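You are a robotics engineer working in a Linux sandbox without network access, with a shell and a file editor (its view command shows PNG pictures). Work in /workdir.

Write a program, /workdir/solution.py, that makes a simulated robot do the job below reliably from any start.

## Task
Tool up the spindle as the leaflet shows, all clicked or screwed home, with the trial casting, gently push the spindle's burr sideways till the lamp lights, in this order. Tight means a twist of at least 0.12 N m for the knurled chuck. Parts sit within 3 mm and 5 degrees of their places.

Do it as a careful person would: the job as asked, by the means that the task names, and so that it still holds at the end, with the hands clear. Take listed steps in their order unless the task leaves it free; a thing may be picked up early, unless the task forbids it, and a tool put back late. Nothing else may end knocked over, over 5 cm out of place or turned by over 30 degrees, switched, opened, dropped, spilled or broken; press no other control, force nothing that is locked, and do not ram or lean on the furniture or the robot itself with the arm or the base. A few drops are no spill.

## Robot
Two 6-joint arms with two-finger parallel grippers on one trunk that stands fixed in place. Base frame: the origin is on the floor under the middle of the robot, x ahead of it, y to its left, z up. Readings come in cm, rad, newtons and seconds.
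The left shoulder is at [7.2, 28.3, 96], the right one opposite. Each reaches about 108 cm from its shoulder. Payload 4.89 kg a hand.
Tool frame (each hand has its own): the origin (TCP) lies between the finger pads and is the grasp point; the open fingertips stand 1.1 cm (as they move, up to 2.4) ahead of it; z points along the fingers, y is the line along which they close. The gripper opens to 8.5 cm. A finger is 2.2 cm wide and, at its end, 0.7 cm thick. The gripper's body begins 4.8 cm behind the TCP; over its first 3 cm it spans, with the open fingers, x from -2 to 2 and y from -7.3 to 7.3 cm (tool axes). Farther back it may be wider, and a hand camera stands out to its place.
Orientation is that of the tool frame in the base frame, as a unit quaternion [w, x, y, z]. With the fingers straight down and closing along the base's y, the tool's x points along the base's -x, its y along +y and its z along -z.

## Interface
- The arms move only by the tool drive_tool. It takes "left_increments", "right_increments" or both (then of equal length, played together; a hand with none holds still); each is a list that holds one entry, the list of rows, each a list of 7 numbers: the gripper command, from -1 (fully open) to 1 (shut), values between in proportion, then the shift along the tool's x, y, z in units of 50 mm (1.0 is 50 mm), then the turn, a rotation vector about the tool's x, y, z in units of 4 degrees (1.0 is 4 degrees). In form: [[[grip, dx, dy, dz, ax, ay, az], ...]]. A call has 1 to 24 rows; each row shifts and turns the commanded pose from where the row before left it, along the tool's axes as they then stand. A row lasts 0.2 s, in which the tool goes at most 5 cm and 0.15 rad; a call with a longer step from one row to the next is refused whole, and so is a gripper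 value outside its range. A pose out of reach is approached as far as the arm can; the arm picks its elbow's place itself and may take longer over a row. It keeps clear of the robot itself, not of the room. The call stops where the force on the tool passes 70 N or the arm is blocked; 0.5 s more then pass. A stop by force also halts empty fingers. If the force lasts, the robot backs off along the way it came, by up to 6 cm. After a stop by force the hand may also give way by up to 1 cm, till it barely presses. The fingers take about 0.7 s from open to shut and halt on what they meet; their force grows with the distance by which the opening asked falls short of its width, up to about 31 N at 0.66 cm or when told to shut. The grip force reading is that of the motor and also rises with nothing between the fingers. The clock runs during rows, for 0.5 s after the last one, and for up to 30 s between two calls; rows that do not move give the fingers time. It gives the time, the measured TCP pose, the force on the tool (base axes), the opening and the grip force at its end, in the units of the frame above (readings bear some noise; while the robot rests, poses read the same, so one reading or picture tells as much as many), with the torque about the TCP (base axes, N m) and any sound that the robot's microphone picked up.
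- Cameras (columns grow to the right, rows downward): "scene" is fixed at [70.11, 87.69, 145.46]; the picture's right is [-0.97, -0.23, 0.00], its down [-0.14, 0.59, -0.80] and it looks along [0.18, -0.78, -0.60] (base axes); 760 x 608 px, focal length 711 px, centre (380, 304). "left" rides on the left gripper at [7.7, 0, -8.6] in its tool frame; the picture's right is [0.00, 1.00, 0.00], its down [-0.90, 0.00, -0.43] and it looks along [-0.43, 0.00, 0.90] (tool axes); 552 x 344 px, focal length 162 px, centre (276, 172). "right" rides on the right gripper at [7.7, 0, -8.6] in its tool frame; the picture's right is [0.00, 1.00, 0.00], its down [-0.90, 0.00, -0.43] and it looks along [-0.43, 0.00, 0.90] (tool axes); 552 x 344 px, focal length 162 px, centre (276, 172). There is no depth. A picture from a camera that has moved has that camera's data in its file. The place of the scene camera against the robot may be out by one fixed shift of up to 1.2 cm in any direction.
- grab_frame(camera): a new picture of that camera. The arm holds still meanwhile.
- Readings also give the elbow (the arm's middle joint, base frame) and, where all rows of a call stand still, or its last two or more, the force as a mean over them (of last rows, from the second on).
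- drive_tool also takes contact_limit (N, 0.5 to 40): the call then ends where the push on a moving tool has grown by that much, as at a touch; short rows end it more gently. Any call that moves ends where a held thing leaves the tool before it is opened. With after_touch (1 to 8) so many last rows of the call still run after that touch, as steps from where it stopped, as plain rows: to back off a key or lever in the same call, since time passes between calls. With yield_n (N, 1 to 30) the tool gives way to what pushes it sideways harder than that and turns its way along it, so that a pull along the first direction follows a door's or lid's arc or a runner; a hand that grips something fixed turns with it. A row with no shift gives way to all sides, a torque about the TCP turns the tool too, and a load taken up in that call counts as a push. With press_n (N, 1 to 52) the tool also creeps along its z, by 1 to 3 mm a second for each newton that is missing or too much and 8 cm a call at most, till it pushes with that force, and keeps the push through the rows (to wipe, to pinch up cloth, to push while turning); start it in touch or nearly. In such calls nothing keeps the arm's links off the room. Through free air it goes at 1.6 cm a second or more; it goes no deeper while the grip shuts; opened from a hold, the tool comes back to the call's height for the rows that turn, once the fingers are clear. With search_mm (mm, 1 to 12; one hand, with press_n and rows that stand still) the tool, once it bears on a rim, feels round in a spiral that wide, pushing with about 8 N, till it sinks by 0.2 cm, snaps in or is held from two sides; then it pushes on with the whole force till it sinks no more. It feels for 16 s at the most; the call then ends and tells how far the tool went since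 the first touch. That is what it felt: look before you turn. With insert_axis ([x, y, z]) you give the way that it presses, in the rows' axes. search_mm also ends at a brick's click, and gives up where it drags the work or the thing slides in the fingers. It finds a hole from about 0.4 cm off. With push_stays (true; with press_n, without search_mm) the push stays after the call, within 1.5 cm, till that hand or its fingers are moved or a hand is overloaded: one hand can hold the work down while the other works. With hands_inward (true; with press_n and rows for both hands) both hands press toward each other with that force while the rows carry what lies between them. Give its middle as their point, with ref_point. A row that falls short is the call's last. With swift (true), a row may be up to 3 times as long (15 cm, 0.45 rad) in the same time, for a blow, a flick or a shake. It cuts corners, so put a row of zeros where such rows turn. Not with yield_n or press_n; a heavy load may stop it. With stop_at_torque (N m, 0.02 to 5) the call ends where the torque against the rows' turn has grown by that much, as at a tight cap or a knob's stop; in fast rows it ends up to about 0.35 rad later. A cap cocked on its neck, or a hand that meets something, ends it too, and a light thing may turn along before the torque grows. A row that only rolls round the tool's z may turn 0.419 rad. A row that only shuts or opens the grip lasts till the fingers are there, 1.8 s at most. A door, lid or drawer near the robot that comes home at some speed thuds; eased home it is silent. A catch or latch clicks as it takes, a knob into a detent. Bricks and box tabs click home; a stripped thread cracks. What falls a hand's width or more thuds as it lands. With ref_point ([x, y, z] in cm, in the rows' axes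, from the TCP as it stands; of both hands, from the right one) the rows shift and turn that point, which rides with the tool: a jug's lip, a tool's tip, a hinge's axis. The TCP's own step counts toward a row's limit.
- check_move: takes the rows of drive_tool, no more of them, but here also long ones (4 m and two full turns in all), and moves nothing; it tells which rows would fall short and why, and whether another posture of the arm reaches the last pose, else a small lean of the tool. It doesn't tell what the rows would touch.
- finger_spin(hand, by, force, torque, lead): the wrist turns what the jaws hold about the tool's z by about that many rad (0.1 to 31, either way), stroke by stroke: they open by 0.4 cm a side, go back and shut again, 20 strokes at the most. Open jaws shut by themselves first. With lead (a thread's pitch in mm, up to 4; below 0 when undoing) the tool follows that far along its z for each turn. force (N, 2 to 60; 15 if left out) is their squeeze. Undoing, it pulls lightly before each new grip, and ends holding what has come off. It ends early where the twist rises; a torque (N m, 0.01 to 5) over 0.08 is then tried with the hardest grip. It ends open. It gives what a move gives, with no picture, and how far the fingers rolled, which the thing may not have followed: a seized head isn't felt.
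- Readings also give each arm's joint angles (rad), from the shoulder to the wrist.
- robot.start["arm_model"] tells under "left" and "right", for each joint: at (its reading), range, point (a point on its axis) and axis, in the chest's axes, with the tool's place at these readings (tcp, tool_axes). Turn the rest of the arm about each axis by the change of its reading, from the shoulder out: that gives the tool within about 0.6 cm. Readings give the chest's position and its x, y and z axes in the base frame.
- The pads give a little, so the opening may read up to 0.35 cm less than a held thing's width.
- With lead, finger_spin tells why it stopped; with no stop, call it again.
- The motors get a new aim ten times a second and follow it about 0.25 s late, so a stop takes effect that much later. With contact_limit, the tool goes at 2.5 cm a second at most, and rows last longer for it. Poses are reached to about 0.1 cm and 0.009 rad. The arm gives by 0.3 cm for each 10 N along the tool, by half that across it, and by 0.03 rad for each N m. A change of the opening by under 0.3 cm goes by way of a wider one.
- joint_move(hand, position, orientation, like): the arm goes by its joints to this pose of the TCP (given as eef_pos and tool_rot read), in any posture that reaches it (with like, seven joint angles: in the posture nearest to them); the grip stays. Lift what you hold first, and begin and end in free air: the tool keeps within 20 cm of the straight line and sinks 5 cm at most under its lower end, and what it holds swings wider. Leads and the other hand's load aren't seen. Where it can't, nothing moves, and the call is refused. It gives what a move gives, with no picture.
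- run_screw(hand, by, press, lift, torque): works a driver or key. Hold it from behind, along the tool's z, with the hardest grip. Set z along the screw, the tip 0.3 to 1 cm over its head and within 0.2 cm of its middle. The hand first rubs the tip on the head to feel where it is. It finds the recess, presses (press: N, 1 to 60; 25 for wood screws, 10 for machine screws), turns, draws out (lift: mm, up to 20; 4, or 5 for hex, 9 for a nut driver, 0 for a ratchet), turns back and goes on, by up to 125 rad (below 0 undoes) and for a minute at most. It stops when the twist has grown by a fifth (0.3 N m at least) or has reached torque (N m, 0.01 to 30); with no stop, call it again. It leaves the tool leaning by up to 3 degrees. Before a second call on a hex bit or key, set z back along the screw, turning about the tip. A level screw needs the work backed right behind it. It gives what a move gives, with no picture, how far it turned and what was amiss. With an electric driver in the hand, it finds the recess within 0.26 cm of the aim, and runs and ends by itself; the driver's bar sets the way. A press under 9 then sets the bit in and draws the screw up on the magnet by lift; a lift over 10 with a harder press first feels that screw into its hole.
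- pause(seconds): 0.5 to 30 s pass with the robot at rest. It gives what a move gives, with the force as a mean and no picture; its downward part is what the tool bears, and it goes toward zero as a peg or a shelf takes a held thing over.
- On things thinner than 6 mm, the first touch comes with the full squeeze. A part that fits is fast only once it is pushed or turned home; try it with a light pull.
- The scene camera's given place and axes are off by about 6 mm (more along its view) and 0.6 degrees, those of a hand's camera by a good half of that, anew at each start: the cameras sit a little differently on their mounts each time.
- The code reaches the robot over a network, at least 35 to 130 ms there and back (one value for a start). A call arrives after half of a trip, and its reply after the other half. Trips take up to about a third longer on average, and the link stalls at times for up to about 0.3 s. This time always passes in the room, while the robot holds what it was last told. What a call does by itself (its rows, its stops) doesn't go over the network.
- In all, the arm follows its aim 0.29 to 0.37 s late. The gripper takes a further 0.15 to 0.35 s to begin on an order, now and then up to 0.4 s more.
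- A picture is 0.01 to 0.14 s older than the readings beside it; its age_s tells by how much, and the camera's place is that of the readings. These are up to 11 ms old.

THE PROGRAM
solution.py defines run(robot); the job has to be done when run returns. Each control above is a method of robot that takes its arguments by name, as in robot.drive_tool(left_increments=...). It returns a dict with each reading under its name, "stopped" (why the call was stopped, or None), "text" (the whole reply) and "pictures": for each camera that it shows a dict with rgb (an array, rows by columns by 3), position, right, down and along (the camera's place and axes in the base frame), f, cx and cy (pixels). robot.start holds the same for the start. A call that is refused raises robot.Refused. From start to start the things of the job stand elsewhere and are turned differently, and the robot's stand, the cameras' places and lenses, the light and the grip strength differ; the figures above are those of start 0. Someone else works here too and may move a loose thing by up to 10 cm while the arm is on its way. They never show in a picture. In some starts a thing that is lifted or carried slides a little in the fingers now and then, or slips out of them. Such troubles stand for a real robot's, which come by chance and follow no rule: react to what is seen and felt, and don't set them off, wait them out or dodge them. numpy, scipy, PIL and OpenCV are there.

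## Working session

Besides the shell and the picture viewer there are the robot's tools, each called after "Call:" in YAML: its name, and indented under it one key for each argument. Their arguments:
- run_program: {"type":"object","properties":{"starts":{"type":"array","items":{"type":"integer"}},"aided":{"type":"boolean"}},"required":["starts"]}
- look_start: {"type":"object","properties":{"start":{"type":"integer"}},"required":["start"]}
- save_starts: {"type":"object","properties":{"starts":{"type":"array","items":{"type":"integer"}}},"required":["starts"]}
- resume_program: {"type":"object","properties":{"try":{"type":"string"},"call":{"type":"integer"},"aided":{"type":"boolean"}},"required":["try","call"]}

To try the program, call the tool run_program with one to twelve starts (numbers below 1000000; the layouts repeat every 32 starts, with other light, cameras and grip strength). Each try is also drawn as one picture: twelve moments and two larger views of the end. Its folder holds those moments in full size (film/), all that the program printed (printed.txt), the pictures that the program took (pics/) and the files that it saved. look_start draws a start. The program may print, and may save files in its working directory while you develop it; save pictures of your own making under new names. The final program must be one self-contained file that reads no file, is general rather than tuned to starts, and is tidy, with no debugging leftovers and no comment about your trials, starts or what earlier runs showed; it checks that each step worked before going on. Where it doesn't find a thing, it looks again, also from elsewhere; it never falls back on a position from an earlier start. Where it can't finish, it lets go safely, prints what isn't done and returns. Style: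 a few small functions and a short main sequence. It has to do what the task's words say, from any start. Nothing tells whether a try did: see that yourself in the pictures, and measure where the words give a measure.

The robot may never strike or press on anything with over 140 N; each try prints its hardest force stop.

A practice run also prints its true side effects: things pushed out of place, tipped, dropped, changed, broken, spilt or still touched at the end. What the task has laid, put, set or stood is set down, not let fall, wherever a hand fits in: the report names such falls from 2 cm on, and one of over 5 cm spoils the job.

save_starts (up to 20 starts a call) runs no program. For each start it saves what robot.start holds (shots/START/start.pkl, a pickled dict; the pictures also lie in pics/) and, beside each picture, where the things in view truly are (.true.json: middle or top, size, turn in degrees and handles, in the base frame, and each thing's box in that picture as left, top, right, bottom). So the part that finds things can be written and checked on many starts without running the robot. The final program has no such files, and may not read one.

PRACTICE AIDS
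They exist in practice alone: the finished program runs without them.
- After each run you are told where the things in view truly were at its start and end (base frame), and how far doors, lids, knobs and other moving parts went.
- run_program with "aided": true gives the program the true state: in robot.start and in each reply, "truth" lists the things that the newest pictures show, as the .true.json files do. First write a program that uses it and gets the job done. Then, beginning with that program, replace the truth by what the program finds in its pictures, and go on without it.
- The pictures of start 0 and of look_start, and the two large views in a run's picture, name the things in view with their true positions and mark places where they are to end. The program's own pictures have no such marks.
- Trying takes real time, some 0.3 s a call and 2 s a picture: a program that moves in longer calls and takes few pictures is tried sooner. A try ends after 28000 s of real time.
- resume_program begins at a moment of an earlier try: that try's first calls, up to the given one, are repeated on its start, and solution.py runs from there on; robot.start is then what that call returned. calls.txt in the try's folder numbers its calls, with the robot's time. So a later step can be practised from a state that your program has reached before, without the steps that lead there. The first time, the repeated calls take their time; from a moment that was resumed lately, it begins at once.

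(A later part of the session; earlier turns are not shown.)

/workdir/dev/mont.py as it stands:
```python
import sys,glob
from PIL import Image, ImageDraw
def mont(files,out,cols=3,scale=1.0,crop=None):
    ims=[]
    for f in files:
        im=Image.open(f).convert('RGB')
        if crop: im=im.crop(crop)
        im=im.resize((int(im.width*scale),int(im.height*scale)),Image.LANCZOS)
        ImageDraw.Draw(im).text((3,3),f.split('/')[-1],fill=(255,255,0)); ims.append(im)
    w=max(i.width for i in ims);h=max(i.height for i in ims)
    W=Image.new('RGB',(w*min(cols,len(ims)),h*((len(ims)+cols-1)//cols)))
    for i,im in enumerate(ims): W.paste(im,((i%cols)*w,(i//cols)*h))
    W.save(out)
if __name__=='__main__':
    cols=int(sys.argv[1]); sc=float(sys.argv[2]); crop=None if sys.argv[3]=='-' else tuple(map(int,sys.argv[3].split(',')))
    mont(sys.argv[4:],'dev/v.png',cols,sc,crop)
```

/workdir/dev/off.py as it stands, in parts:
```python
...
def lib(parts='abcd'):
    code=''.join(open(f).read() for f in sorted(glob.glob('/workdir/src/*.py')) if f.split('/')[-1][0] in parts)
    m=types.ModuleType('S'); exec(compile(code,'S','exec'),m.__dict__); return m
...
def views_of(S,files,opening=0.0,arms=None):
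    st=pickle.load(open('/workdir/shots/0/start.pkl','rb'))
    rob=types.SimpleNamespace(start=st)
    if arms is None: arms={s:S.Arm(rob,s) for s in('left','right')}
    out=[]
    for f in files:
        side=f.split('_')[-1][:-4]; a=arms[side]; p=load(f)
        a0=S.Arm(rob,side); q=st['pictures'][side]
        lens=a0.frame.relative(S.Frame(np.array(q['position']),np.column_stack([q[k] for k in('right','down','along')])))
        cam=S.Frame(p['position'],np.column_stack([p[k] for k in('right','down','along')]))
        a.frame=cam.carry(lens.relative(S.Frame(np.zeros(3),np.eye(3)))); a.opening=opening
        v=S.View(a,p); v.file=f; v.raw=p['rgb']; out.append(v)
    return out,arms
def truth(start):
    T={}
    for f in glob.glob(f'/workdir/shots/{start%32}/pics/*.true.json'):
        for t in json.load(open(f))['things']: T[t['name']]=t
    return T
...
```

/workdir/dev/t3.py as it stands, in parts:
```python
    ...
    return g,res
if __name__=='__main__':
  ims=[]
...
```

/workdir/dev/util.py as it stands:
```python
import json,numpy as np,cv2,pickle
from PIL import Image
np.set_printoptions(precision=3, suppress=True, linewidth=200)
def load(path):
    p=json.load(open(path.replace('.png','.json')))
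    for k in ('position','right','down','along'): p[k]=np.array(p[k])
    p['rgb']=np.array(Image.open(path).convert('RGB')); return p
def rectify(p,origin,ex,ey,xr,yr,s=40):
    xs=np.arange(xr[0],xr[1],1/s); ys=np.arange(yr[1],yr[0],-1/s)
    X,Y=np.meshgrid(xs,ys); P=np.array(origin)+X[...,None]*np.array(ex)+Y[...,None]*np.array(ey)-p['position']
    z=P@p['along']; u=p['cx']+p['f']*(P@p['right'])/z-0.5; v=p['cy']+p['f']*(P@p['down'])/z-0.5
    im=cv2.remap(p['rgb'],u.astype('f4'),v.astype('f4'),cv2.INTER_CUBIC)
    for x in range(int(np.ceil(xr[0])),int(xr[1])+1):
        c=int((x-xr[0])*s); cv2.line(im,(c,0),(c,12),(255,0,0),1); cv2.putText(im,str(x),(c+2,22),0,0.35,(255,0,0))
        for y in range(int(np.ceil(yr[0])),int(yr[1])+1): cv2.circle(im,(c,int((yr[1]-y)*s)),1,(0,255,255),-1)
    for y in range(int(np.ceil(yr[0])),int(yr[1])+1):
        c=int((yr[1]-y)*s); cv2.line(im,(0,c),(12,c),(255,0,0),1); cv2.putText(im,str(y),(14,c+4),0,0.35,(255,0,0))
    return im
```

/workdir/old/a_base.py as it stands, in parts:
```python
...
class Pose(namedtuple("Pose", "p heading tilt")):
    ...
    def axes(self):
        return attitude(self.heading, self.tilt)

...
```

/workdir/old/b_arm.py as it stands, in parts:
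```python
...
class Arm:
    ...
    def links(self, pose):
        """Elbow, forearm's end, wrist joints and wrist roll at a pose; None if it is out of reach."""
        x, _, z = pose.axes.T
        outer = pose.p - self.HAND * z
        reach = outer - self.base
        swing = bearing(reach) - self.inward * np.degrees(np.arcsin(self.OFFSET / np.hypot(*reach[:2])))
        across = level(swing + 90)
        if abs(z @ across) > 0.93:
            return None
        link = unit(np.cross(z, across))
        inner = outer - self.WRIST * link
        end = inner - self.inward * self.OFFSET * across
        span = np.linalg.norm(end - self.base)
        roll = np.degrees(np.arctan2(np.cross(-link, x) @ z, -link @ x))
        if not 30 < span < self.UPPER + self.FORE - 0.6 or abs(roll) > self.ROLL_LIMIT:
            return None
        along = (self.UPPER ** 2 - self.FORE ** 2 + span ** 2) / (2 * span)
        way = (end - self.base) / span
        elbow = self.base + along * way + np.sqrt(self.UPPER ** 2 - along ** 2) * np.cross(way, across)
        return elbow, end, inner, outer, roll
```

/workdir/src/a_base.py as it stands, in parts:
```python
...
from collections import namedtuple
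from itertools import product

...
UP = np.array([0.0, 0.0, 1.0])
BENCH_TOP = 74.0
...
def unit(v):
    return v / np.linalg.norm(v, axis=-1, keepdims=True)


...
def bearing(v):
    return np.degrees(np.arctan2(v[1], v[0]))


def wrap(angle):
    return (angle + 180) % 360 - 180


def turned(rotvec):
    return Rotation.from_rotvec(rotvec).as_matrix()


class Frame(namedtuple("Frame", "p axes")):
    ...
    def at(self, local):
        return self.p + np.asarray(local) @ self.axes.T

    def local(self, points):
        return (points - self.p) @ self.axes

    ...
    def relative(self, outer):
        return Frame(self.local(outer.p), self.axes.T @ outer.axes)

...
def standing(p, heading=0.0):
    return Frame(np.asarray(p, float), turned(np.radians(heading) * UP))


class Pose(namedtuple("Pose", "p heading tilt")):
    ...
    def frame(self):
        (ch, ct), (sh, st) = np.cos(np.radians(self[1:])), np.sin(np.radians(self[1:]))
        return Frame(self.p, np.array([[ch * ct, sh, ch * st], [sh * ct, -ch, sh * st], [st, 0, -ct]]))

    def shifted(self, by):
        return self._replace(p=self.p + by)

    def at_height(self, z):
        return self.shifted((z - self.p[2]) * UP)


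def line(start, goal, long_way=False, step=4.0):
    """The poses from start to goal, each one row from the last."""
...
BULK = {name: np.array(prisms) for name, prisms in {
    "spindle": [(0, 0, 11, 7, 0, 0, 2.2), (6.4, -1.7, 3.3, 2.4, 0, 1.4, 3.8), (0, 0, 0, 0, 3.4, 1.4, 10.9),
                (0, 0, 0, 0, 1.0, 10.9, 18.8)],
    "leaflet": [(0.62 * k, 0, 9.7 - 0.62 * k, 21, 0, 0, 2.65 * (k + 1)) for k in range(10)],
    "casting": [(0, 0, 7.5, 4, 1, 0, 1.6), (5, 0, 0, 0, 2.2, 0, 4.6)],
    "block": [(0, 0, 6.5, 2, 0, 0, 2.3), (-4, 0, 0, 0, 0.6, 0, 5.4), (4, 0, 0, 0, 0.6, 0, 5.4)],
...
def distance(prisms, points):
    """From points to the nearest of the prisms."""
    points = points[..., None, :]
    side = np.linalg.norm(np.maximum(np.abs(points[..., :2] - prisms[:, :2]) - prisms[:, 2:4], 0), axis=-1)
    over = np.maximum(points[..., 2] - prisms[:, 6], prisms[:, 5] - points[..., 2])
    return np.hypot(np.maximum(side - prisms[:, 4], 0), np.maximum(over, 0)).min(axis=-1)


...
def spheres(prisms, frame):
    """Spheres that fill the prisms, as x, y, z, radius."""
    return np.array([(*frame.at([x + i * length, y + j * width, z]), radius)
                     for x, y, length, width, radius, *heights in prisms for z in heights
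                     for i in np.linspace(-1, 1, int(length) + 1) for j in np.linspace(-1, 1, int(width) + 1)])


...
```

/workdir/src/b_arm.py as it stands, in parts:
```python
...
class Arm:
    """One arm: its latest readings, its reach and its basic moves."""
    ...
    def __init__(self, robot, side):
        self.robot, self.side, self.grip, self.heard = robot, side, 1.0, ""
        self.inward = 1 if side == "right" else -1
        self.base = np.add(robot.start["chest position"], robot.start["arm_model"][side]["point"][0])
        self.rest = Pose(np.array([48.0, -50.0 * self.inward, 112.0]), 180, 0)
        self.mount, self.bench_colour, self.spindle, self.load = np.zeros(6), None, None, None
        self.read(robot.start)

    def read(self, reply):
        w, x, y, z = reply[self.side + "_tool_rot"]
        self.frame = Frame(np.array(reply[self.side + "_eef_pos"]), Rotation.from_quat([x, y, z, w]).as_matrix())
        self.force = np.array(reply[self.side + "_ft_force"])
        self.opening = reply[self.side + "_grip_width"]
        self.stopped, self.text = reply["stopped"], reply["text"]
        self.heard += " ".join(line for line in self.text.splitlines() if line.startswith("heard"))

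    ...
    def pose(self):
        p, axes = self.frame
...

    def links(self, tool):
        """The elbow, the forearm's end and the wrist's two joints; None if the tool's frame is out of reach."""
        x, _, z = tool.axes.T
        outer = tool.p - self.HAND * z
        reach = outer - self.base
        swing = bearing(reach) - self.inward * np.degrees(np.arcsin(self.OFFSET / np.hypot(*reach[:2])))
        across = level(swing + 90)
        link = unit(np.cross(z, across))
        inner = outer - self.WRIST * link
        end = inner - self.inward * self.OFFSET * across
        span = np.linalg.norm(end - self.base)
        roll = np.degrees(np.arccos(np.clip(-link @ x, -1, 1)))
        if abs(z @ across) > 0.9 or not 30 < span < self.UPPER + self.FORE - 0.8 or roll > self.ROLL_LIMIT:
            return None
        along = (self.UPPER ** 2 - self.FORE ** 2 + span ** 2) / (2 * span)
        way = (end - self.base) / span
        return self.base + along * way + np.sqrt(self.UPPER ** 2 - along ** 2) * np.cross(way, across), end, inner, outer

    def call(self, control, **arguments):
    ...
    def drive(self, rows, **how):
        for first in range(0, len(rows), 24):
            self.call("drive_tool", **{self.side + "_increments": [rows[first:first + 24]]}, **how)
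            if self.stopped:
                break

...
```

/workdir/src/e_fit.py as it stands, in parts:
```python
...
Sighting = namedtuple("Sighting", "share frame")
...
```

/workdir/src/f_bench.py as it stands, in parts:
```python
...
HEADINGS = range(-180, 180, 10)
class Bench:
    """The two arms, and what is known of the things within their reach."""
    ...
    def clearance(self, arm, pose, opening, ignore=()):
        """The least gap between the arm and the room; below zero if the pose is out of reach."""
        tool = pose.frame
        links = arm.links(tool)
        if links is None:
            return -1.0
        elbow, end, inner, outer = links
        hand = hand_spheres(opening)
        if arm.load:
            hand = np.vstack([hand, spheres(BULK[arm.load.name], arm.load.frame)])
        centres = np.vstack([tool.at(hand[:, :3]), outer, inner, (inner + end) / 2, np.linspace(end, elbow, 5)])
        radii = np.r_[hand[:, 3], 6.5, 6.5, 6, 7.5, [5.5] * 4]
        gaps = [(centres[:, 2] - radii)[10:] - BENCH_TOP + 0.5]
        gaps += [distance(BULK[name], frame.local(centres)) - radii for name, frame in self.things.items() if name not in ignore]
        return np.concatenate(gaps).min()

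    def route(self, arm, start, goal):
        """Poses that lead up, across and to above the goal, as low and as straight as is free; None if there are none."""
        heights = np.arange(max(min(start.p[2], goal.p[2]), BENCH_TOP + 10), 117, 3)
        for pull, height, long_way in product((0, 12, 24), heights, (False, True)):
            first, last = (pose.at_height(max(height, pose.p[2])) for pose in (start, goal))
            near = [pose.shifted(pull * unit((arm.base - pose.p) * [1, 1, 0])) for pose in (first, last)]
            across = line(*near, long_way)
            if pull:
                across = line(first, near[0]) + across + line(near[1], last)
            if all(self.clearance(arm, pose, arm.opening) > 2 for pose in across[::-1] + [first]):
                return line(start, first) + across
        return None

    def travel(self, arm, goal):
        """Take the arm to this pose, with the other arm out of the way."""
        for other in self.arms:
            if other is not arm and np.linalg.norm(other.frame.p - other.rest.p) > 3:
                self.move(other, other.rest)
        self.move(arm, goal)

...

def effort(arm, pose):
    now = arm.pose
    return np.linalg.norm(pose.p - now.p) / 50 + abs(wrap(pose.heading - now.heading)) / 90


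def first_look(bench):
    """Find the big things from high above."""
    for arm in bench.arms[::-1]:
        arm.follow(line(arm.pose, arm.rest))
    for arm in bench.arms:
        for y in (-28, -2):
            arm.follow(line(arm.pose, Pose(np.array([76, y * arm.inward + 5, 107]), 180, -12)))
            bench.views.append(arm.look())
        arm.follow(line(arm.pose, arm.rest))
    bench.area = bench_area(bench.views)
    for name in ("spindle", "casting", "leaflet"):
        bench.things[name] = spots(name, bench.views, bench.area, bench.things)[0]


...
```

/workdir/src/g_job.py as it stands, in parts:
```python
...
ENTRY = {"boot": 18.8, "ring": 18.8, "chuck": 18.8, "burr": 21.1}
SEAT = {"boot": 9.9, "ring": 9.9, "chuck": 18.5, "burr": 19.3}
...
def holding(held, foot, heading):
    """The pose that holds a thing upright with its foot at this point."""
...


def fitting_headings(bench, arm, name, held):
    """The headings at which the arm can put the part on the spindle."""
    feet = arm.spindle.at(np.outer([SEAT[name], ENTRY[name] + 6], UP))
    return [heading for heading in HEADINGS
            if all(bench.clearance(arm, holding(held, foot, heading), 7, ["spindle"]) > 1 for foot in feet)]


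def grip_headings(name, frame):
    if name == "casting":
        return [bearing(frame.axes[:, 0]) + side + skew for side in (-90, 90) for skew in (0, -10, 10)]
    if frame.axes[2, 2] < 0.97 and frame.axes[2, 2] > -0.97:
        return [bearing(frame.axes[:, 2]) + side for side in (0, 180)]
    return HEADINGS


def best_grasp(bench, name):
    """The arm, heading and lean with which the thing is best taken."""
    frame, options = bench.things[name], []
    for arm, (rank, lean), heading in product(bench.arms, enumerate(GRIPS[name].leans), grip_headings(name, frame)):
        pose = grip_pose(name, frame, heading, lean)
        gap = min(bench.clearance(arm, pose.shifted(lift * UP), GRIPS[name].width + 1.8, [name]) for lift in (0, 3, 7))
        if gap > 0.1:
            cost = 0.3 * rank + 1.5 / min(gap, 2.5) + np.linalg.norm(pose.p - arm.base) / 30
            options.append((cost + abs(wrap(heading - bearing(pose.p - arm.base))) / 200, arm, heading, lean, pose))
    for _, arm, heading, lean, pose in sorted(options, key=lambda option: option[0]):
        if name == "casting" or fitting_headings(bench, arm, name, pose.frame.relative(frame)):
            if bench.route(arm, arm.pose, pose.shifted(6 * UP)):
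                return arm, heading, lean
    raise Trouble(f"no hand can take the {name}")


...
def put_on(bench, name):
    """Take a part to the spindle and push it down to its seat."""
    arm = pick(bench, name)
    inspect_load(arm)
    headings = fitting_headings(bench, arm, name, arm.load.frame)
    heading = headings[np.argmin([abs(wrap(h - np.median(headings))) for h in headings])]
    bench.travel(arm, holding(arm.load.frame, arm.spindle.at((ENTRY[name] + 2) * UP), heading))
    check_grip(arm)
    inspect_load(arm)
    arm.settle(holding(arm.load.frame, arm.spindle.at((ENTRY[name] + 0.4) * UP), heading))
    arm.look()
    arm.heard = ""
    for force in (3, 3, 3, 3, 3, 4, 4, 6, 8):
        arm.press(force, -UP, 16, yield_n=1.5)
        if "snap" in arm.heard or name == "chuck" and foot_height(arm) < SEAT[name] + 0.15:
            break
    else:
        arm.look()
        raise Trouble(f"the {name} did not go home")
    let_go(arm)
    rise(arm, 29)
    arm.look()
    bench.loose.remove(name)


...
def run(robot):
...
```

Call:
run_program:
  starts: [4]
  aided: true

```text
start 4: the program ran to its end; ended at 89 s after 50 calls; force stops 0; side effects: none; picture: runs/021_start4/film.png
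truly, at the start (base frame, cm): rubber boot middle [72.0, -26.1, 75.6], turned -24.0 degrees; clamp ring middle [90.1, -3.7, 74.5], turned -95.0 degrees; knurled chuck middle [79.1, -32.5, 75.6], turned 74.0 degrees; round burr middle [85.1, -24.0, 76.4], turned 161.0 degrees; trial casting middle [86.1, 22.9, 76.3], turned -116.0 degrees; test spindle middle [75.0, -2.0, 79.4], turned -90.0 degrees; test spindle nose middle [75.0, -2.0, 88.5], turned to 0.0 degrees (shut -4.0, open 4.0); test spindle gimbal middle [75.0, -2.0, 84.6], turned to 0.0 degrees (shut -4.0, open 4.0); barrel burr middle [86.5, -35.0, 76.8], turned -90.0 degrees; tapered burr middle [86.5, -27.0, 76.9], turned -90.0 degrees
truly, at the end (base frame, cm): rubber boot middle [72.0, -26.1, 75.6], turned -24.0 degrees; clamp ring middle [90.1, -3.7, 74.5], turned -95.0 degrees; knurled chuck middle [79.1, -32.5, 75.6], turned 74.0 degrees; round burr middle [85.1, -24.0, 76.4], turned 161.0 degrees; trial casting middle [86.1, 22.9, 76.3], turned -116.0 degrees; test spindle middle [75.0, -2.0, 79.4], turned -90.0 degrees; test spindle nose middle [75.0, -2.0, 88.5], turned to 0.0 degrees (shut -4.0, open 4.0); test spindle gimbal middle [75.0, -2.0, 84.6], turned to 0.0 degrees (shut -4.0, open 4.0); leaflet middle [114.8, 24.1, 87.3], turned -84.0 degrees; tapered burr middle [86.5, -27.0, 76.9], turned -90.0 degrees
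truly, parts that move: test spindle nose turns from -4 (shut) to 4 (open) degrees: 0 at the start, 0 to 0 on the way, 0 at the end; test spindle gimbal turns from -4 (shut) to 4 (open) degrees: 0 at the start, 0 to 0 on the way, 0 at the end
calib right 0.82 [-0.12  0.07  0.  ] [ 0.16 -0.21  0.69 -0.13  0.19 -0.05]
calib left 0.83 [-0.    0.03  0.  ] [-0.23  0.15 -0.67 -0.18 -0.13  0.05]
Traceback (most recent call last):
  File "solution.py", line 834, in run
    try: _run(robot)
         ~~~~^^^^^^^
  File "solution.py", line 786, in run
    survey(bench)
    ~~~~~~^^^^^^^
  File "solution.py", line 610, in survey
    scan(bench, arm)
    ~~~~^^^^^^^^^^^^
  File "solution.py", line 589, in scan
    bench.view_from(arm, min(filter(None, poses), key=lambda pose: effort(arm, pose) + pose.p[2] / 5 + pose.tilt / 30))
    ~~~~~~~~~~~~~~~^^^^^^^^^^^^^^^^^^^^^^^^^^^^^^^^^^^^^^^^^^^^^^^^^^^^^^^^^^^^^^^^^^^^^^^^^^^^^^^^^^^^^^^^^^^^^^^^^^^^
  File "solution.py", line 551, in view_from
    self.travel(arm, pose)
    ~~~~~~~~~~~^^^^^^^^^^^
  File "solution.py", line 529, in travel
    self.move(arm, goal)
    ~~~~~~~~~^^^^^^^^^^^
  File "solution.py", line 534, in move
    raise Trouble(f"the {arm.side} arm has no free way")
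<run_path>.Trouble: the left arm has no free way
```

```bash
cd /workdir && cat runs/021_start4/calls.txt | tail -8 | cut -c1-200; python3 - <<'EOF'
import json,glob
for f in sorted(glob.glob('/workdir/shots/*/pics/*.true.json')):
    for t in json.load(open(f))['things']:
        if t['name']=='leaflet': print(f,t['centre'],t['yaw'])
EOF
grep -h -o "leaflet middle[^;]*" -r runs/*/printed.txt | sort | uniq; cat runs/021_start4/pics/$(ls runs/021_start4/pics | grep json | tail -1)
```

```text
43 81.2 s drive_tool
44 81.2 s grab_frame
45 83.9 s drive_tool
46 84.0 s grab_frame
47 85.7 s drive_tool
48 85.8 s grab_frame
49 88.8 s drive_tool
50 88.8 s grab_frame
/workdir/shots/16/pics/000_left.true.json [94.6, 32.5, 87.3] -79.0
/workdir/shots/16/pics/000_right.true.json [94.6, 32.5, 87.3] -79.0
/workdir/shots/16/pics/000_scene.true.json [94.6, 32.5, 87.3] -79.0
/workdir/shots/29/pics/000_left.true.json [99.3, 37.6, 87.3] -84.0
/workdir/shots/29/pics/000_right.true.json [99.3, 37.6, 87.3] -84.0
/workdir/shots/29/pics/000_scene.true.json [99.3, 37.6, 87.3] -84.0
/workdir/shots/30/pics/000_left.true.json [104.2, 20.6, 87.3] -89.0
/workdir/shots/30/pics/000_right.true.json [104.2, 20.6, 87.3] -89.0
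/workdir/shots/30/pics/000_scene.true.json [104.2, 20.6, 87.3] -89.0
/workdir/shots/6/pics/000_left.true.json [103.4, 36.1, 87.3] -91.0
/workdir/shots/6/pics/000_right.true.json [103.4, 36.1, 87.3] -91.0
/workdir/shots/6/pics/000_scene.true.json [103.4, 36.1, 87.3] -91.0
{"position": [91.69, 10.18, 99.88], "right": [0.0006, -1.0, -0.0036], "down": [-0.9953, -0.001, 0.0976], "along": [-0.0977, 0.0035, -0.9953], "f": 162.1, "cx": 276.0, "cy": 172.0, "age_s": 0.034}
```

```bash
cd /workdir && cat > dev/fake.py <<'EOF'
"kinematic stand-in for checking the planner without the simulator"
from off import *
from scipy.spatial.transform import Rotation
import traceback
S=lib('abcdefgh')
N=dict(boot='rubber boot',ring='clamp ring',chuck='knurled chuck',burr='round burr',casting='trial casting',spindle='test spindle')
LEAF={0:(115.7,29.5,-15),2:(115.2,30.5,-12),4:(114.8,24.1,6),13:(110.5,29,-12),16:(94.6,32.5,11),29:(99.3,37.6,6),30:(104.2,20.6,1),6:(103.4,36.1,-1)}
def world(start,rng):
    T=truth(start); W={n:S.standing([*T[k]['centre'][:2],74],T[k]['yaw']) for n,k in N.items()}
    W['block']=S.standing(W['spindle'].p+[11.5,-29,0],90)
    for _ in range(1000):
        x,y,h=LEAF.get(start%32) or (rng.uniform(94,116),rng.uniform(20,38),rng.uniform(-15,12))
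        W['leaflet']=L=S.standing([x,y,74],h)
        if start%32 in LEAF or all(S.distance(S.BULK['leaflet'],L.local(S.spheres(S.BULK[n],W[n])[:,:3])).min()>4 for n in N): break
    return W
class Robot:
    def __init__(s,start,W):
        s.start=pickle.load(open(f'/workdir/shots/{start%32}/start.pkl','rb')); s.r=dict(s.start); s.rows=0; s.W=W
    def set(s,side,p,R):
        s.r[side+'_eef_pos']=p; x,y,z,w=Rotation.from_matrix(R).as_quat(); s.r[side+'_tool_rot']=[w,x,y,z]
    def drive_tool(s,**k):
        for side in('left','right'):
            if side+'_increments' in k:
                w,x,y,z=s.r[side+'_tool_rot']; R=Rotation.from_quat([x,y,z,w]).as_matrix(); p=np.array(s.r[side+'_eef_pos'],float)
                for row in k[side+'_increments'][0]:
                    assert np.linalg.norm(row[1:4])<=1 and np.radians(4*np.linalg.norm(row[4:]))<=0.15,row
                    p=p+R@np.array(row[1:4])*5; R=R@S.turned(np.radians(4*np.array(row[4:]))); s.rows+=1
                    s.r[side+'_grip_width']=4.25*(1-row[0])
                s.set(side,p,R)
        return dict(s.r,text='heard: snap',stopped=None)
    def joint_move(s,hand,position,orientation):
        s.r[hand+'_eef_pos']=position; s.r[hand+'_tool_rot']=orientation; return dict(s.r,stopped=None)
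    def finger_spin(s,**k): return dict(s.r,stopped='twist')
    def pause(s,**k): return dict(s.r,stopped=None)
def patch(W):
    S.Arm.look=lambda self: types.SimpleNamespace(arm=self)
    S.bench_area=lambda v:None
    S.spots=lambda name,*a:[W[name]]
    S.locate=lambda name,v,r:S.Sighting(1,W[name])
    S.refined=lambda name,v,f,*a,**k:S.Sighting(1,f)
    S.calibrate=lambda arm,v,f:(f,1)
    S.check_grip=lambda arm:None
_bg=S.best_grasp
def bg(bench,name,*a):
    r=_bg(bench,name,*a); G.append((name,r[0].side[0],round(r[1]),r[2])); return r
S.best_grasp=bg
if __name__=='__main__':
    for start in map(int,sys.argv[1:]) if sys.argv[1:] else range(32):
        W=world(start,np.random.default_rng(start)); patch(W); rob=Robot(start,W); G=[]; t=time.time()
        try: S.run(rob); msg='ok'
        except Exception as e: msg=repr(e)+' '+' '.join(f.name for f in traceback.extract_tb(e.__traceback__)[2:])
        print(start,rob.rows,round(time.time()-t,1),G,msg,flush=True)
EOF
cd dev && python3 fake.py 2>&1 | cut -c1-220
```

```text
0 671 3.1 [('boot', 'r', 20, 45), ('ring', 'r', 30, 45), ('chuck', 'l', -30, 35), ('burr', 'l', 10, 10)] ok
1 704 5.3 [('boot', 'r', 30, 45), ('ring', 'r', -20, 45), ('chuck', 'r', 20, 45), ('burr', 'r', 20, 10)] ok
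2 362 2.2 [('boot', 'r', -10, 45)] Trouble('the right arm has no free way') put_on travel move
3 289 1.7 [] Trouble('the left arm has no free way') survey scan view_from travel move
4 291 1.5 [] Trouble('the left arm has no free way') survey scan view_from travel move
5 591 5.9 [('boot', 'r', 30, 45), ('ring', 'r', 40, 37), ('chuck', 'r', 40, 45), ('burr', 'l', -40, 10)] ok
6 611 3.0 [('boot', 'r', 10, 45), ('ring', 'r', 40, 45), ('chuck', 'r', 30, 25), ('burr', 'r', 40, 10)] ok
7 604 4.1 [('boot', 'r', 20, 45), ('ring', 'r', 40, 45), ('chuck', 'r', 30, 45), ('burr', 'l', -50, 10)] ok
8 707 5.6 [('boot', 'r', 10, 45), ('ring', 'r', -10, 45), ('chuck', 'r', 30, 45), ('burr', 'r', 30, 10)] ok
9 659 3.6 [('boot', 'l', -100, 45), ('ring', 'r', 30, 45), ('chuck', 'r', 40, 45), ('burr', 'r', 20, 20)] ok
10 670 3.4 [('boot', 'l', -20, 45), ('ring', 'l', -60, 45), ('chuck', 'r', 20, 45), ('burr', 'l', -50, 10)] ok
11 292 1.6 [] Trouble('the left arm has no free way') survey scan view_from travel move
12 625 3.2 [('boot', 'r', 40, 45), ('ring', 'r', 20, 45), ('chuck', 'r', 10, 45), ('burr', 'r', 30, 10)] ok
13 293 1.5 [] Trouble('the left arm has no free way') survey scan view_from travel move
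14 366 1.3 [('boot', 'r', 0, 37)] Trouble('the right arm has no free way') put_on travel move
15 290 1.4 [] Trouble('the left arm has no free way') survey scan view_from travel move
16 612 2.8 [('boot', 'r', 20, 45), ('ring', 'r', 30, 37), ('chuck', 'r', 10, 45), ('burr', 'l', -30, 10)] ok
17 620 3.3 [('boot', 'r', 20, 45), ('ring', 'r', 30, 45), ('chuck', 'r', 20, 25), ('burr', 'r', 10, 10)] ok
18 629 3.1 [('boot', 'r', 60, 45), ('ring', 'r', 20, 45), ('chuck', 'r', 10, 45), ('burr', 'r', 30, 10)] ok
19 511 2.9 [('boot', 'r', -10, 45), ('ring', 'r', 0, 45)] Trouble('the right arm has no free way') put_on travel move
20 408 1.5 [('boot', 'r', -20, 45)] Trouble('the right arm has no free way') put_on travel move
21 456 1.8 [('boot', 'r', 30, 45), ('ring', 'l', -100, 45)] Trouble('the left arm has no free way') put_on travel move
22 290 1.3 [] Trouble('the left arm has no free way') survey scan view_from travel move
23 597 2.9 [('boot', 'r', 70, 45), ('ring', 'r', 40, 37), ('chuck', 'r', 50, 25), ('burr', 'r', 30, 10)] ok
24 609 2.6 [('boot', 'r', 50, 45), ('ring', 'r', 30, 45), ('chuck', 'r', 50, 35), ('burr', 'r', 20, 10)] ok
25 291 1.3 [] Trouble('the left arm has no free way') survey scan view_from travel move
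26 462 2.2 [('boot', 'r', 30, 45), ('ring', 'r', 0, 45)] Trouble('the right arm has no free way') put_on travel move
27 611 2.5 [('boot', 'r', 40, 45), ('ring', 'r', 40, 45), ('chuck', 'r', 20, 45), ('burr', 'r', 40, 58)] ok
28 605 2.6 [('boot', 'r', 40, 45), ('ring', 'r', 40, 37), ('chuck', 'r', 30, 45), ('burr', 'l', -20, 10)] ok
29 698 3.1 [('boot', 'l', -50, 37), ('ring', 'r', -10, 37), ('chuck', 'l', -40, 25), ('burr', 'r', 30, 10)] ok
30 291 1.4 [] Trouble('the left arm has no free way') survey scan view_from travel move
31 718 2.8 [('boot', 'r', 20, 45), ('ring', 'l', -50, 45), ('chuck', 'r', -20, 25), ('burr', 'r', 30, 10)] ok
```

```bash
cd /workdir && python3 - <<'EOF'
p='src/f_bench.py'; s=open(p).read()
a=s.index('    def route('); b=s.index('    def travel(')
s=s[:a]+'''    def route(self, arm, start, goal):
        """Poses that lead up, across and to above the goal, as low and as straight as is free; None if there are none."""
        heights = np.arange(max(min(start.p[2], goal.p[2]), BENCH_TOP + 10), 117, 3)
        for pull, height, long_way in product((0, 12, 24), heights, (False, True)):
            high = [pose.at_height(max(height, pose.p[2])) for pose in (start, goal)]
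            first, last = ([low, *takewhile(lambda pose: arm.links(pose.frame), line(low, top, step=2))][-1]
                           for low, top in zip((start, goal), high))
            near = [pose.shifted(pull * unit((arm.base - pose.p) * [1, 1, 0])) for pose in high]
            across = line(first, near[0]) + line(*near, long_way) + line(near[1], last)
            if all(self.clearance(arm, pose, arm.opening) > 2 for pose in across[::-1]):
                return line(start, first) + across
        return None

'''+s[b:]
open(p,'w').write(s)
p='src/a_base.py'; s=open(p).read()
s=s.replace("from itertools import product","from itertools import product, takewhile")
open(p,'w').write(s)
EOF
cd dev && python3 fake.py 2>&1 | cut -c1-220 | grep -v "ok$"
```

```text
2 404 1.6 [('boot', 'r', -10, 45)] Trouble('the right arm has no free way') put_on travel move
3 321 1.6 [] Trouble('the left arm has no free way') survey scan view_from travel move
4 324 1.7 [] Trouble('the left arm has no free way') survey scan view_from travel move
11 325 1.6 [] Trouble('the left arm has no free way') survey scan view_from travel move
13 326 1.6 [] Trouble('the left arm has no free way') survey scan view_from travel move
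14 408 1.6 [('boot', 'r', 0, 37)] Trouble('the right arm has no free way') put_on travel move
15 323 1.6 [] Trouble('the left arm has no free way') survey scan view_from travel move
19 554 3.0 [('boot', 'r', -10, 45), ('ring', 'r', 0, 45)] Trouble('the right arm has no free way') put_on travel move
20 446 1.8 [('boot', 'r', -20, 45)] Trouble('the right arm has no free way') put_on travel move
22 323 1.6 [] Trouble('the left arm has no free way') survey scan view_from travel move
25 324 1.6 [] Trouble('the left arm has no free way') survey scan view_from travel move
26 505 2.8 [('boot', 'r', 30, 45), ('ring', 'r', 0, 45)] Trouble('the right arm has no free way') put_on travel move
30 324 1.6 [] Trouble('the left arm has no free way') survey scan view_from travel move
```

```bash
cd /workdir/dev && cat > t9.py <<'EOF'
from fake import *
np.set_printoptions(precision=1,suppress=True,linewidth=200)
r0=S.Bench.route
def route(self,arm,start,goal):
    r=r0(self,arm,start,goal)
    if r is None:
        print(arm.side,start,goal,self.clearance(arm,start,arm.opening),self.clearance(arm,goal,arm.opening))
        print(np.array([self.clearance(arm,p,arm.opening) for p in S.line(start,goal,step=2)]))
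        print(np.array([self.clearance(arm,start.shifted(z*S.UP),arm.opening) for z in range(0,20,2)]))
    return r
S.Bench.route=route
for start in map(int,sys.argv[1:]):
    W=world(start,np.random.default_rng(start)); patch(W); rob=Robot(start,W); import fake; fake.G=[]
    try: S.run(rob)
    except S.Trouble: pass
EOF
python3 t9.py 4 2 19
```

```text
left Pose(p=array([87.7, 10. , 89.3]), heading=np.float64(3.0889470221884195e-46), tilt=np.float64(20.0)) Pose(p=array([87.8, 33.4, 89.3]), heading=-10, tilt=20) 10.420968226997006 11.25139227377111
[-1.  -1.  -1.  -1.  -1.  -1.  -1.  -1.  -1.  -1.  -1.  11.3]
[10.4 11.4 12.3 13.4 14.7 15.7 16.8 17.8 18.8 19.9]
right Pose(p=array([ 99.2, -11.9,  81.4]), heading=np.float64(-10.0), tilt=np.float64(45.00000000000002)) Pose(p=array([79.5,  2.6, 97.2]), heading=40, tilt=np.float64(45.0)) 2.9000000000000057 -0.6000000000000036
[ 4.   5.  -1.  -1.  -1.  -1.  -1.  -1.  -1.  -1.  -1.  -1.  -1.  -1.4 -0.6]
[ 2.9  4.9  6.9  7.9  8.7  9.7 10.9 12.2 13.7 15.2]
right Pose(p=array([93. ,  1.9, 81.3]), heading=np.float64(0.0), tilt=np.float64(44.99999999999999)) Pose(p=array([74.6, 12.6, 97.1]), heading=50, tilt=np.float64(45.0)) 2.549999999999997 -0.9500000000000037
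[ 3.7 -1.  -1.  -1.  -1.  -1.  -1.  -1.  -1.  -1.  -1.  -0.8 -1.9 -1. ]
[ 2.5  4.5  6.5  7.9  9.2 10.2 11.3 12.  12.2 12.4]
```

```bash
cd /workdir && python3 - <<'EOF'
import pickle
d=pickle.load(open('shots/0/start.pkl','rb'))
print(d['arm_model']['right']['range'])
p='src/b_arm.py'; s=open(p).read()
s=s.replace('''        """The elbow, the forearm's end and the wrist's two joints; None if the tool's frame is out of reach."""
        x, _, z = tool.axes.T
''','''        """The elbow, the forearm's end, the wrist's two joints and the hand's roll; None if the tool's frame is out of reach."""
        x, y, z = tool.axes.T
''')
s=s.replace("roll = np.degrees(np.arccos(np.clip(-link @ x, -1, 1)))","roll = bearing([-link @ x, link @ y])")
s=s.replace("or roll > self.ROLL_LIMIT","or abs(roll) > self.ROLL_LIMIT")
s=s.replace('''        return self.base + along * way + np.sqrt(self.UPPER ** 2 - along ** 2) * np.cross(way, across), end, inner, outer
''','''        elbow = self.base + along * way + np.sqrt(self.UPPER ** 2 - along ** 2) * np.cross(way, across)
        return elbow, end, inner, outer, roll

    def effort(self, start, goal):
        """How far apart two poses are for this arm."""
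        rolls = [links[-1] for links in (self.links(start.frame), self.links(goal.frame)) if links]
        return np.linalg.norm(goal.p - start.p) / 50 + abs(rolls[0] - rolls[-1]) / 90
''')
open(p,'w').write(s)
p='src/f_bench.py'; s=open(p).read()
s=s.replace("elbow, end, inner, outer = links","elbow, end, inner, outer, _ = links")
a=s.index('def effort'); b=s.index('def first_look')
s=s[:a]+s[b:]
s=s.replace("effort(arm, pose) +","arm.effort(arm.pose, pose) +")
s=s.replace('''            across = line(first, near[0])''','''            near = [pose._replace(tilt=0) if long_way else pose for pose in near]
            across = line(first, near[0])''')
s=s.replace("product((0, 12, 24), heights, (False, True))","product((False, True), (0, 12, 24), heights)").replace("for pull, height, long_way in","for long_way, pull, height in")
open(p,'w').write(s)
p='src/g_job.py'; s=open(p).read()
a=s.index('def fitting_headings'); b=s.index('def grip_headings')
s=s[:a]+'''def fitting_heading(bench, arm, name, held, start):
    """The heading at which the arm, coming from this pose, best puts the part on the spindle; None if there is none."""
    feet = arm.spindle.at(np.outer([SEAT[name], ENTRY[name] + 10], UP))
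    for heading in sorted(HEADINGS, key=lambda heading: abs(wrap(heading - start.heading))):
        poses = [holding(held, foot, heading + swing) for foot in feet for swing in (-8, 8)]
        if all(bench.clearance(arm, pose, 7, ["spindle"]) > 1 and arm.effort(start, pose) < 3 for pose in poses):
            return heading
    return None


'''+s[b:]
s=s.replace('''fitting_headings(bench, arm, name, pose.frame.relative(frame)):''','''fitting_heading(bench, arm, name, pose.frame.relative(frame), pose) is not None:''')
s=s.replace('''    headings = fitting_headings(bench, arm, name, arm.load.frame)
    heading = headings[np.argmin([abs(wrap(h - np.median(headings))) for h in headings])]
''','''    heading = fitting_heading(bench, arm, name, arm.load.frame, arm.pose)
''')
open(p,'w').write(s)
EOF
cd dev && python3 fake.py 2>&1 | cut -c1-220
```

```text
[[-2.96706, 2.96706], [-1.65806, 1.95477], [0.0, 0.0], [0.03491, 2.86234], [-1.15192, 4.76475], [-2.96706, 2.96706], [-3.05433, 3.05433]]
0 689 2.5 [('boot', 'r', 20, 45), ('ring', 'r', 30, 45), ('chuck', 'l', -30, 35), ('burr', 'l', 10, 10)] ok
1 770 5.6 [('boot', 'r', 30, 45), ('ring', 'r', -20, 45), ('chuck', 'r', 20, 45), ('burr', 'r', 20, 10)] ok
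2 780 5.5 [('boot', 'r', -10, 45), ('ring', 'r', 10, 45), ('chuck', 'r', -10, 25), ('burr', 'r', 120, 10)] ok
3 652 3.2 [('boot', 'r', 10, 45), ('ring', 'r', 10, 45), ('chuck', 'r', 20, 45), ('burr', 'r', 90, 10)] ok
4 638 5.1 [('boot', 'r', 20, 45), ('ring', 'r', 30, 45), ('chuck', 'r', 10, 45), ('burr', 'r', -60, 10)] ok
5 703 4.4 [('boot', 'r', 30, 45), ('ring', 'r', -10, 45), ('chuck', 'r', 0, 45), ('burr', 'l', -40, 10)] ok
6 678 3.6 [('boot', 'r', 10, 45), ('ring', 'r', 40, 45), ('chuck', 'r', 30, 25), ('burr', 'r', 40, 10)] ok
7 759 6.3 [('boot', 'r', 20, 45), ('ring', 'r', 0, 45), ('chuck', 'r', 30, 45), ('burr', 'l', -50, 10)] ok
8 777 5.2 [('boot', 'r', 10, 45), ('ring', 'r', -10, 45), ('chuck', 'r', 30, 45), ('burr', 'r', 30, 10)] ok
9 710 6.0 [('boot', 'l', -110, 45), ('ring', 'r', 30, 45), ('chuck', 'r', 40, 45), ('burr', 'r', 20, 20)] ok
10 708 4.3 [('boot', 'l', -20, 45), ('ring', 'l', -60, 45), ('chuck', 'r', 20, 45), ('burr', 'l', -50, 10)] ok
11 650 3.6 [('boot', 'r', 20, 45), ('ring', 'r', 30, 37), ('chuck', 'r', 10, 45), ('burr', 'r', 0, 10)] ok
12 691 3.2 [('boot', 'r', 40, 45), ('ring', 'r', 20, 45), ('chuck', 'r', 10, 45), ('burr', 'r', 30, 10)] ok
13 718 3.3 [('boot', 'r', 10, 45), ('ring', 'l', -30, 45), ('chuck', 'r', 30, 45), ('burr', 'r', 30, 10)] ok
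14 746 6.2 [('boot', 'r', 0, 37), ('ring', 'r', 10, 45), ('chuck', 'r', 20, 45), ('burr', 'r', 30, 10)] ok
15 648 4.4 [('boot', 'r', 20, 45), ('ring', 'r', 10, 45), ('chuck', 'r', 110, 45), ('burr', 'r', 30, 58)] ok
16 672 4.4 [('boot', 'r', 20, 45), ('ring', 'r', 30, 37), ('chuck', 'r', 10, 45), ('burr', 'l', -30, 10)] ok
17 687 4.5 [('boot', 'r', 20, 45), ('ring', 'r', 30, 45), ('chuck', 'r', 20, 25), ('burr', 'r', 10, 10)] ok
18 692 4.6 [('boot', 'r', 60, 45), ('ring', 'r', 20, 45), ('chuck', 'r', 10, 45), ('burr', 'r', 30, 10)] ok
19 729 4.7 [('boot', 'r', -10, 45), ('ring', 'r', 0, 45), ('chuck', 'r', 50, 45), ('burr', 'r', 20, 20)] ok
20 727 6.5 [('boot', 'r', -20, 45), ('ring', 'r', 20, 45), ('chuck', 'r', 10, 45), ('burr', 'l', -50, 10)] ok
21 724 4.9 [('boot', 'r', 30, 45), ('ring', 'l', -100, 45), ('chuck', 'r', 40, 45), ('burr', 'l', -70, 10)] ok
22 670 3.6 [('boot', 'l', -30, 37), ('ring', 'r', 30, 37), ('chuck', 'r', 20, 35), ('burr', 'r', 20, 10)] ok
23 648 3.6 [('boot', 'r', 70, 45), ('ring', 'r', 40, 37), ('chuck', 'r', 50, 25), ('burr', 'l', -50, 10)] ok
24 675 3.2 [('boot', 'r', 50, 45), ('ring', 'r', 30, 45), ('chuck', 'r', 50, 35), ('burr', 'r', 20, 10)] ok
25 640 3.4 [('boot', 'r', 30, 45), ('ring', 'r', 20, 45), ('chuck', 'r', 50, 45), ('burr', 'r', 20, 10)] ok
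26 768 6.1 [('boot', 'r', 30, 45), ('ring', 'r', 0, 45), ('chuck', 'r', 20, 45), ('burr', 'l', -30, 10)] ok
27 679 4.0 [('boot', 'r', 40, 45), ('ring', 'r', 40, 45), ('chuck', 'r', 20, 45), ('burr', 'r', 40, 58)] ok
28 665 4.0 [('boot', 'r', 40, 45), ('ring', 'r', 40, 37), ('chuck', 'r', 30, 45), ('burr', 'l', -20, 10)] ok
29 734 4.4 [('boot', 'l', -50, 37), ('ring', 'r', -10, 37), ('chuck', 'l', -40, 25), ('burr', 'r', 30, 10)] ok
30 633 2.6 [('boot', 'r', 20, 45), ('ring', 'r', 30, 37), ('chuck', 'r', 90, 35), ('burr', 'r', 20, 10)] ok
31 752 2.7 [('boot', 'r', 20, 45), ('ring', 'l', -50, 45), ('chuck', 'r', -20, 25), ('burr', 'r', 30, 10)] ok
```

```bash
cd /workdir && cat src/*.py dev/log.py > solution.py
```

```text
(no output)
```

Call:
run_program:
  starts: [4]
  aided: true

```text
start 4: the program ran to its end; ended at 176 s after 86 calls; force stops 0; side effects: none; picture: runs/022_start4/film.png
truly, at the start (base frame, cm): rubber boot middle [72.0, -26.1, 75.6], turned -24.0 degrees; clamp ring middle [90.1, -3.7, 74.5], turned -95.0 degrees; knurled chuck middle [79.1, -32.5, 75.6], turned 74.0 degrees; round burr middle [85.1, -24.0, 76.4], turned 161.0 degrees; trial casting middle [86.1, 22.9, 76.3], turned -116.0 degrees; test spindle middle [75.0, -2.0, 79.4], turned -90.0 degrees; test spindle nose middle [75.0, -2.0, 88.5], turned to 0.0 degrees (shut -4.0, open 4.0); test spindle gimbal middle [75.0, -2.0, 84.6], turned to 0.0 degrees (shut -4.0, open 4.0); barrel burr middle [86.5, -35.0, 76.8], turned -90.0 degrees; tapered burr middle [86.5, -27.0, 76.9], turned -90.0 degrees
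truly, at the end (base frame, cm): rubber boot middle [75.0, -2.0, 85.5], turned 6.0 degrees; clamp ring middle [91.8, -8.6, 74.5], turned -89.0 degrees; knurled chuck middle [79.1, -32.5, 75.6], turned 74.0 degrees; round burr middle [85.1, -24.0, 76.4], turned 161.0 degrees; trial casting middle [86.1, 22.9, 76.3], turned -116.0 degrees; test spindle middle [75.0, -2.0, 79.4], turned -90.0 degrees; test spindle nose middle [75.0, -2.0, 88.5], turned to 0.0 degrees (shut -4.0, open 4.0); tapered burr middle [86.5, -27.0, 76.9], turned -90.0 degrees; barrel burr middle [86.5, -35.0, 76.8], turned -90.0 degrees; leaflet middle [114.8, 24.1, 87.3], turned -84.0 degrees
truly, parts that move: test spindle nose turns from -4 (shut) to 4 (open) degrees: 0 at the start, 0 to 0 on the way, 0 at the end; test spindle gimbal turns from -4 (shut) to 4 (open) degrees: 0 at the start, 0 to 0 on the way, 0 at the end
e 0.12 err [ -0.04 -36.43  -0.03] tilt est 0.0 true 0
locate burr 0.77 [ 84.96 -23.89  74.  ] [0. 0. 1.]
#54 grasp boot right 20 45
  #61 fit boot share 0.91 err [-0.05  0.05  0.  ] tilt est 0.0 true 0
  #63 fit boot share 0.92 err [-0.06  0.05  0.  ] tilt est 0.0 true 0
  #66 t139.7 r drive3  p[ 71.28 -26.29  81.36] h20 t45 F[ 0.1  0.3 -0.3] w5.05 foot [ -2.93 -24.16   4.94] 
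  #67 look: held boot true-spindle [ -3.  -24.    6.6] tilt 0 in tool [ 0.01 -0.03  1.09]
  #67 fit boot share 0.91 err [-0.1   0.05  0.1 ] tilt est 0.9 true 0
  #68 t143.3 r drive14  p[ 74.85  -2.43 102.28] h50 t44 F[0.8 0.6 0.4] w5.05 foot [ 0.33  0.1  26.01] 
  #69 t144.6 r drive3  p[74.2  -2.68 96.94] h50 t44 F[-0.9  0.  -1. ] w5.05 foot [-0.31 -0.13 20.68] 
  #70 look: held boot true-spindle [-0.3 -0.1 22.1] tilt 1 in tool [-0.04  0.01  1.14]
  #70 fit boot share 0.89 err [-0.11  0.09  0.11] tilt est 0.7 true 1
  #71 t145.7 r joint0  p[74.49 -2.56 95.54] h50 t44 F[-0.3 -0.9  0.2] w5.05 foot [ 0.01  0.04 19.2 ] 
  #72 look: held boot true-spindle [ 0.   0.  20.7] tilt 1 in tool [-0.04  0.03  1.13]
  #73 t149.7 r drive16 {'press_n': 3, 'yield_n': 1.5} p[74.51 -2.62 93.47] h50 t44 F[ 0.2  0.5 -0.8] w5.05 foot [ 0.03 -0.02 17.13] 
  #74 t153.5 r drive16 {'press_n': 3, 'yield_n': 1.5} p[74.52 -2.62 91.49] h50 t44 F[-0.7  0.  -0.3] w5.05 foot [ 0.04 -0.02 15.15] 
  #75 t157.4 r drive16 {'press_n': 3, 'yield_n': 1.5} p[74.5  -2.64 89.51] h50 t44 F[ 0.2  0.6 -0.8] w5.05 foot [ 0.02 -0.04 13.17] 
  #76 t161.3 r drive16 {'press_n': 3, 'yield_n': 1.5} p[74.53 -2.62 87.43] h50 t44 F[-0.8  0.  -1. ] w5.05 foot [ 0.05 -0.02 11.09] 
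  #77 t165.2 r drive16 {'press_n': 3, 'yield_n': 1.5} p[74.52 -2.57 86.31] h50 t45 F[-0.2 -0.6  2.1] w5.05 foot [0.05 0.05 9.98] heard: snap
  #80 look: [('rubber boot', [75.0, -2.0, 85.5], 0), ('test spindle', [75.0, -2.0, 79.4], 0), ('test spindle nose', [75.0, -2.0, 88.5], None)] [0.0, 0.0]
#80 grasp ring right 30 45
  #84 fit ring share 0.75 err [-0.12  0.07  0.05] tilt est 0.0 true 0
  #86 fit ring share 0.10 err [-1.93  5.3  -0.05] tilt est 0.0 true 0
Traceback (most recent call last):
  File "solution.py", line 838, in run
    try: _run(robot)
         ~~~~^^^^^^^
  File "solution.py", line 792, in run
    put_on(bench, name)
    ~~~~~~^^^^^^^^^^^^^
  File "solution.py", line 749, in put_on
    arm = pick(bench, name)
  File "solution.py", line 710, in pick
    raise Trouble(f"the {name} is not where it was")
<run_path>.Trouble: the ring is not where it was
```

```bash
cd /workdir && ls runs/015_start1/pics runs/014_start1/pics runs/013_start1/pics | tail -70 | tr '\n' ' '; grep -l "trial casting" runs/01[1-6]*/printed.txt; cat runs/013_start1/printed.txt | cut -c1-200 | tail -20
```

```text
225_right.json 225_right.png 234_left.json 234_left.png 236_left.json 236_left.png 242_left.json 242_left.png 248_left.json 248_left.png 249_right.json 249_right.png 252_right.json 252_right.png 253_left.json 253_left.png 256_right.json 256_right.png 257_left.json 257_left.png 260_right.json 260_right.png 261_left.json 261_left.png 264_right.json 264_right.png 265_left.json 265_left.png 268_right.json 268_right.png 269_left.json 269_left.png 273_right.json 273_right.png 274_left.json 274_left.png 277_right.json 277_right.png 278_left.json 278_left.png 281_right.json 281_right.png 282_left.json 282_left.png 285_right.json 285_right.png 286_left.json 286_left.png 289_right.json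 289_right.png 290_left.json 290_left.png 293_right.json 293_right.png 294_left.json 294_left.png 297_right.json 297_right.png 298_left.json 298_left.png 299_scene.json 299_scene.png 301_right.json 301_right.png 302_left.json 302_left.png  runs/015_start1/pics: 221_right.json 221_right.png runs/013_start1/printed.txt
runs/014_start1/printed.txt
[('test spindle nose', -0.0)]
push t 378.4 p [ 75.    14.36 100.48] F [ 1.1  0.9 -5.9] T [ 0.   -0.08  0.03] w 3.79 gf 35.0 | stops so far: 1
[('test spindle nose', -0.0)]
push t 381.1 p [ 75.02  14.24 100.46] F [-0.2  0.3 -6.5] T [ 0.08 -0.07  0.01] w 3.79 gf 34.4 | stops so far: 1
[('test spindle nose', -0.0)]
push t 383.7 p [ 75.05  14.13 100.48] F [-0.5  0.9 -6.5] T [ 0.06 -0.11  0.02] w 3.79 gf 35.2 | stops so far: 1
[('test spindle nose', -0.0)]
push t 386.5 p [ 75.06  13.99 100.49] F [ 0.1  1.3 -6.1] T [ 0.08 -0.12  0.03] w 3.79 gf 34.6 | stops so far: 1
[('test spindle nose', -0.0)]
push t 389.1 p [ 75.07  13.92 100.5 ] F [ 0.   1.7 -6.3] T [ 0.18 -0.05  0.06] w 3.79 gf 34.8 | stops so far: 1
[('test spindle nose', 0.0)]
push t 391.8 p [ 75.08  13.86 100.52] F [ 0.   2.1 -6.4] T [ 0.21 -0.09  0.04] w 3.79 gf 34.7 | stops so far: 1
[('test spindle nose', 0.0)]
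push t 394.4 p [ 75.08  13.85 100.51] F [-0.4  2.5 -5.8] T [ 0.23 -0.1   0.01] w 3.79 gf 34.8 | stops so far: 1
[('test spindle nose', 0.0)]
push t 397.1 p [ 75.08  13.85 100.51] F [ 0.2  2.9 -6.2] T [ 0.27 -0.04  0.05] w 3.79 gf 35.0 | stops so far: 1
[('test spindle nose', 0.0)]
push t 399.7 p [ 75.08  13.85 100.51] F [ 0.2  2.7 -6.2] T [ 0.22 -0.05  0.  ] w 3.79 gf 34.8 | stops so far: 1
[('test spindle nose', 0.0)]
back t 401.6 p [ 74.95  16.86 100.47] F [-0.7 -0.5 -7.1] T [0.01 0.03 0.  ] w 3.79 gf 35.2 | stops so far: 1
```

```bash
cd /workdir && P=runs/014_start1/pics; python3 dev/mont.py 2 1.4 - $P/253_left.png $P/274_left.png $P/286_left.png $P/298_left.png; grep push runs/014_start1/printed.txt | cut -c1-120; grep "^\[" runs/014_start1/printed.txt | cut -c1-120
```

```text
push t 368.6 p [ 75.03  14.62 100.44] F [-0.7  0.6 -5.9] T [0.04 0.23 0.02] w 4.1 gf 35.0 | stops so far: 1
push t 371.3 p [ 75.06  14.4  100.42] F [-0.3  0.  -6.1] T [ 0.02  0.26 -0.01] w 4.1 gf 34.9 | stops so far: 1
push t 374.1 p [ 75.    14.21 100.41] F [-0.5 -0.3 -6.4] T [-0.02  0.22 -0.04] w 4.1 gf 35.1 | stops so far: 1
push t 376.8 p [ 74.97  14.03 100.38] F [-0.4  1.2 -6.8] T [ 0.02  0.23 -0.03] w 4.1 gf 35.1 | stops so far: 1
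push t 379.6 p [ 74.91  13.86 100.36] F [ 0.3 -0.4 -6.3] T [0.02 0.24 0.01] w 4.1 gf 34.5 | stops so far: 1
push t 382.4 p [ 74.88  13.68 100.37] F [ 0.2  1.2 -4.7] T [0.07 0.21 0.02] w 4.1 gf 34.5 | stops so far: 1
push t 385.1 p [ 74.84  13.55 100.37] F [ 0.8  2.5 -5.3] T [0.05 0.21 0.03] w 4.1 gf 34.8 | stops so far: 1
push t 387.9 p [ 74.83  13.45 100.36] F [ 0.9  4.5 -5.7] T [0.1  0.23 0.03] w 4.1 gf 35.0 | stops so far: 1
push t 390.6 p [ 74.8   13.37 100.38] F [ 1.3  3.7 -6.4] T [0.11 0.18 0.03] w 4.1 gf 34.7 | stops so far: 1
push t 393.4 p [ 74.79  13.33 100.38] F [ 1.2  5.7 -6.6] T [0.13 0.2  0.03] w 4.1 gf 34.2 | stops so far: 1
push t 396.1 p [ 74.79  13.3  100.39] F [-0.2  5.6 -6.1] T [0.11 0.25 0.07] w 4.1 gf 34.7 | stops so far: 1
push t 398.9 p [ 74.79  13.3  100.39] F [ 0.9  5.4 -6. ] T [0.16 0.21 0.06] w 4.1 gf 35.1 | stops so far: 1
[('test spindle nose', -0.0), ('test spindle nose', -0.0)]
[('test spindle nose', -0.0), ('test spindle nose', -0.0)]
[('test spindle nose', -0.0), ('test spindle nose', -0.0)]
[('test spindle nose', -0.0), ('test spindle nose', -0.0)]
[('test spindle nose', -0.0), ('test spindle nose', -0.0)]
[('test spindle nose', -0.1), ('test spindle nose', -0.1)]
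[('test spindle nose', -0.2), ('test spindle nose', -0.2)]
[('test spindle nose', -0.3), ('test spindle nose', -0.3)]
[('test spindle nose', -0.3), ('test spindle nose', -0.3)]
[('test spindle nose', -0.4), ('test spindle nose', -0.4)]
[('test spindle nose', -0.4), ('test spindle nose', -0.4)]
[('test spindle nose', -0.4), ('test spindle nose', -0.4)]
```

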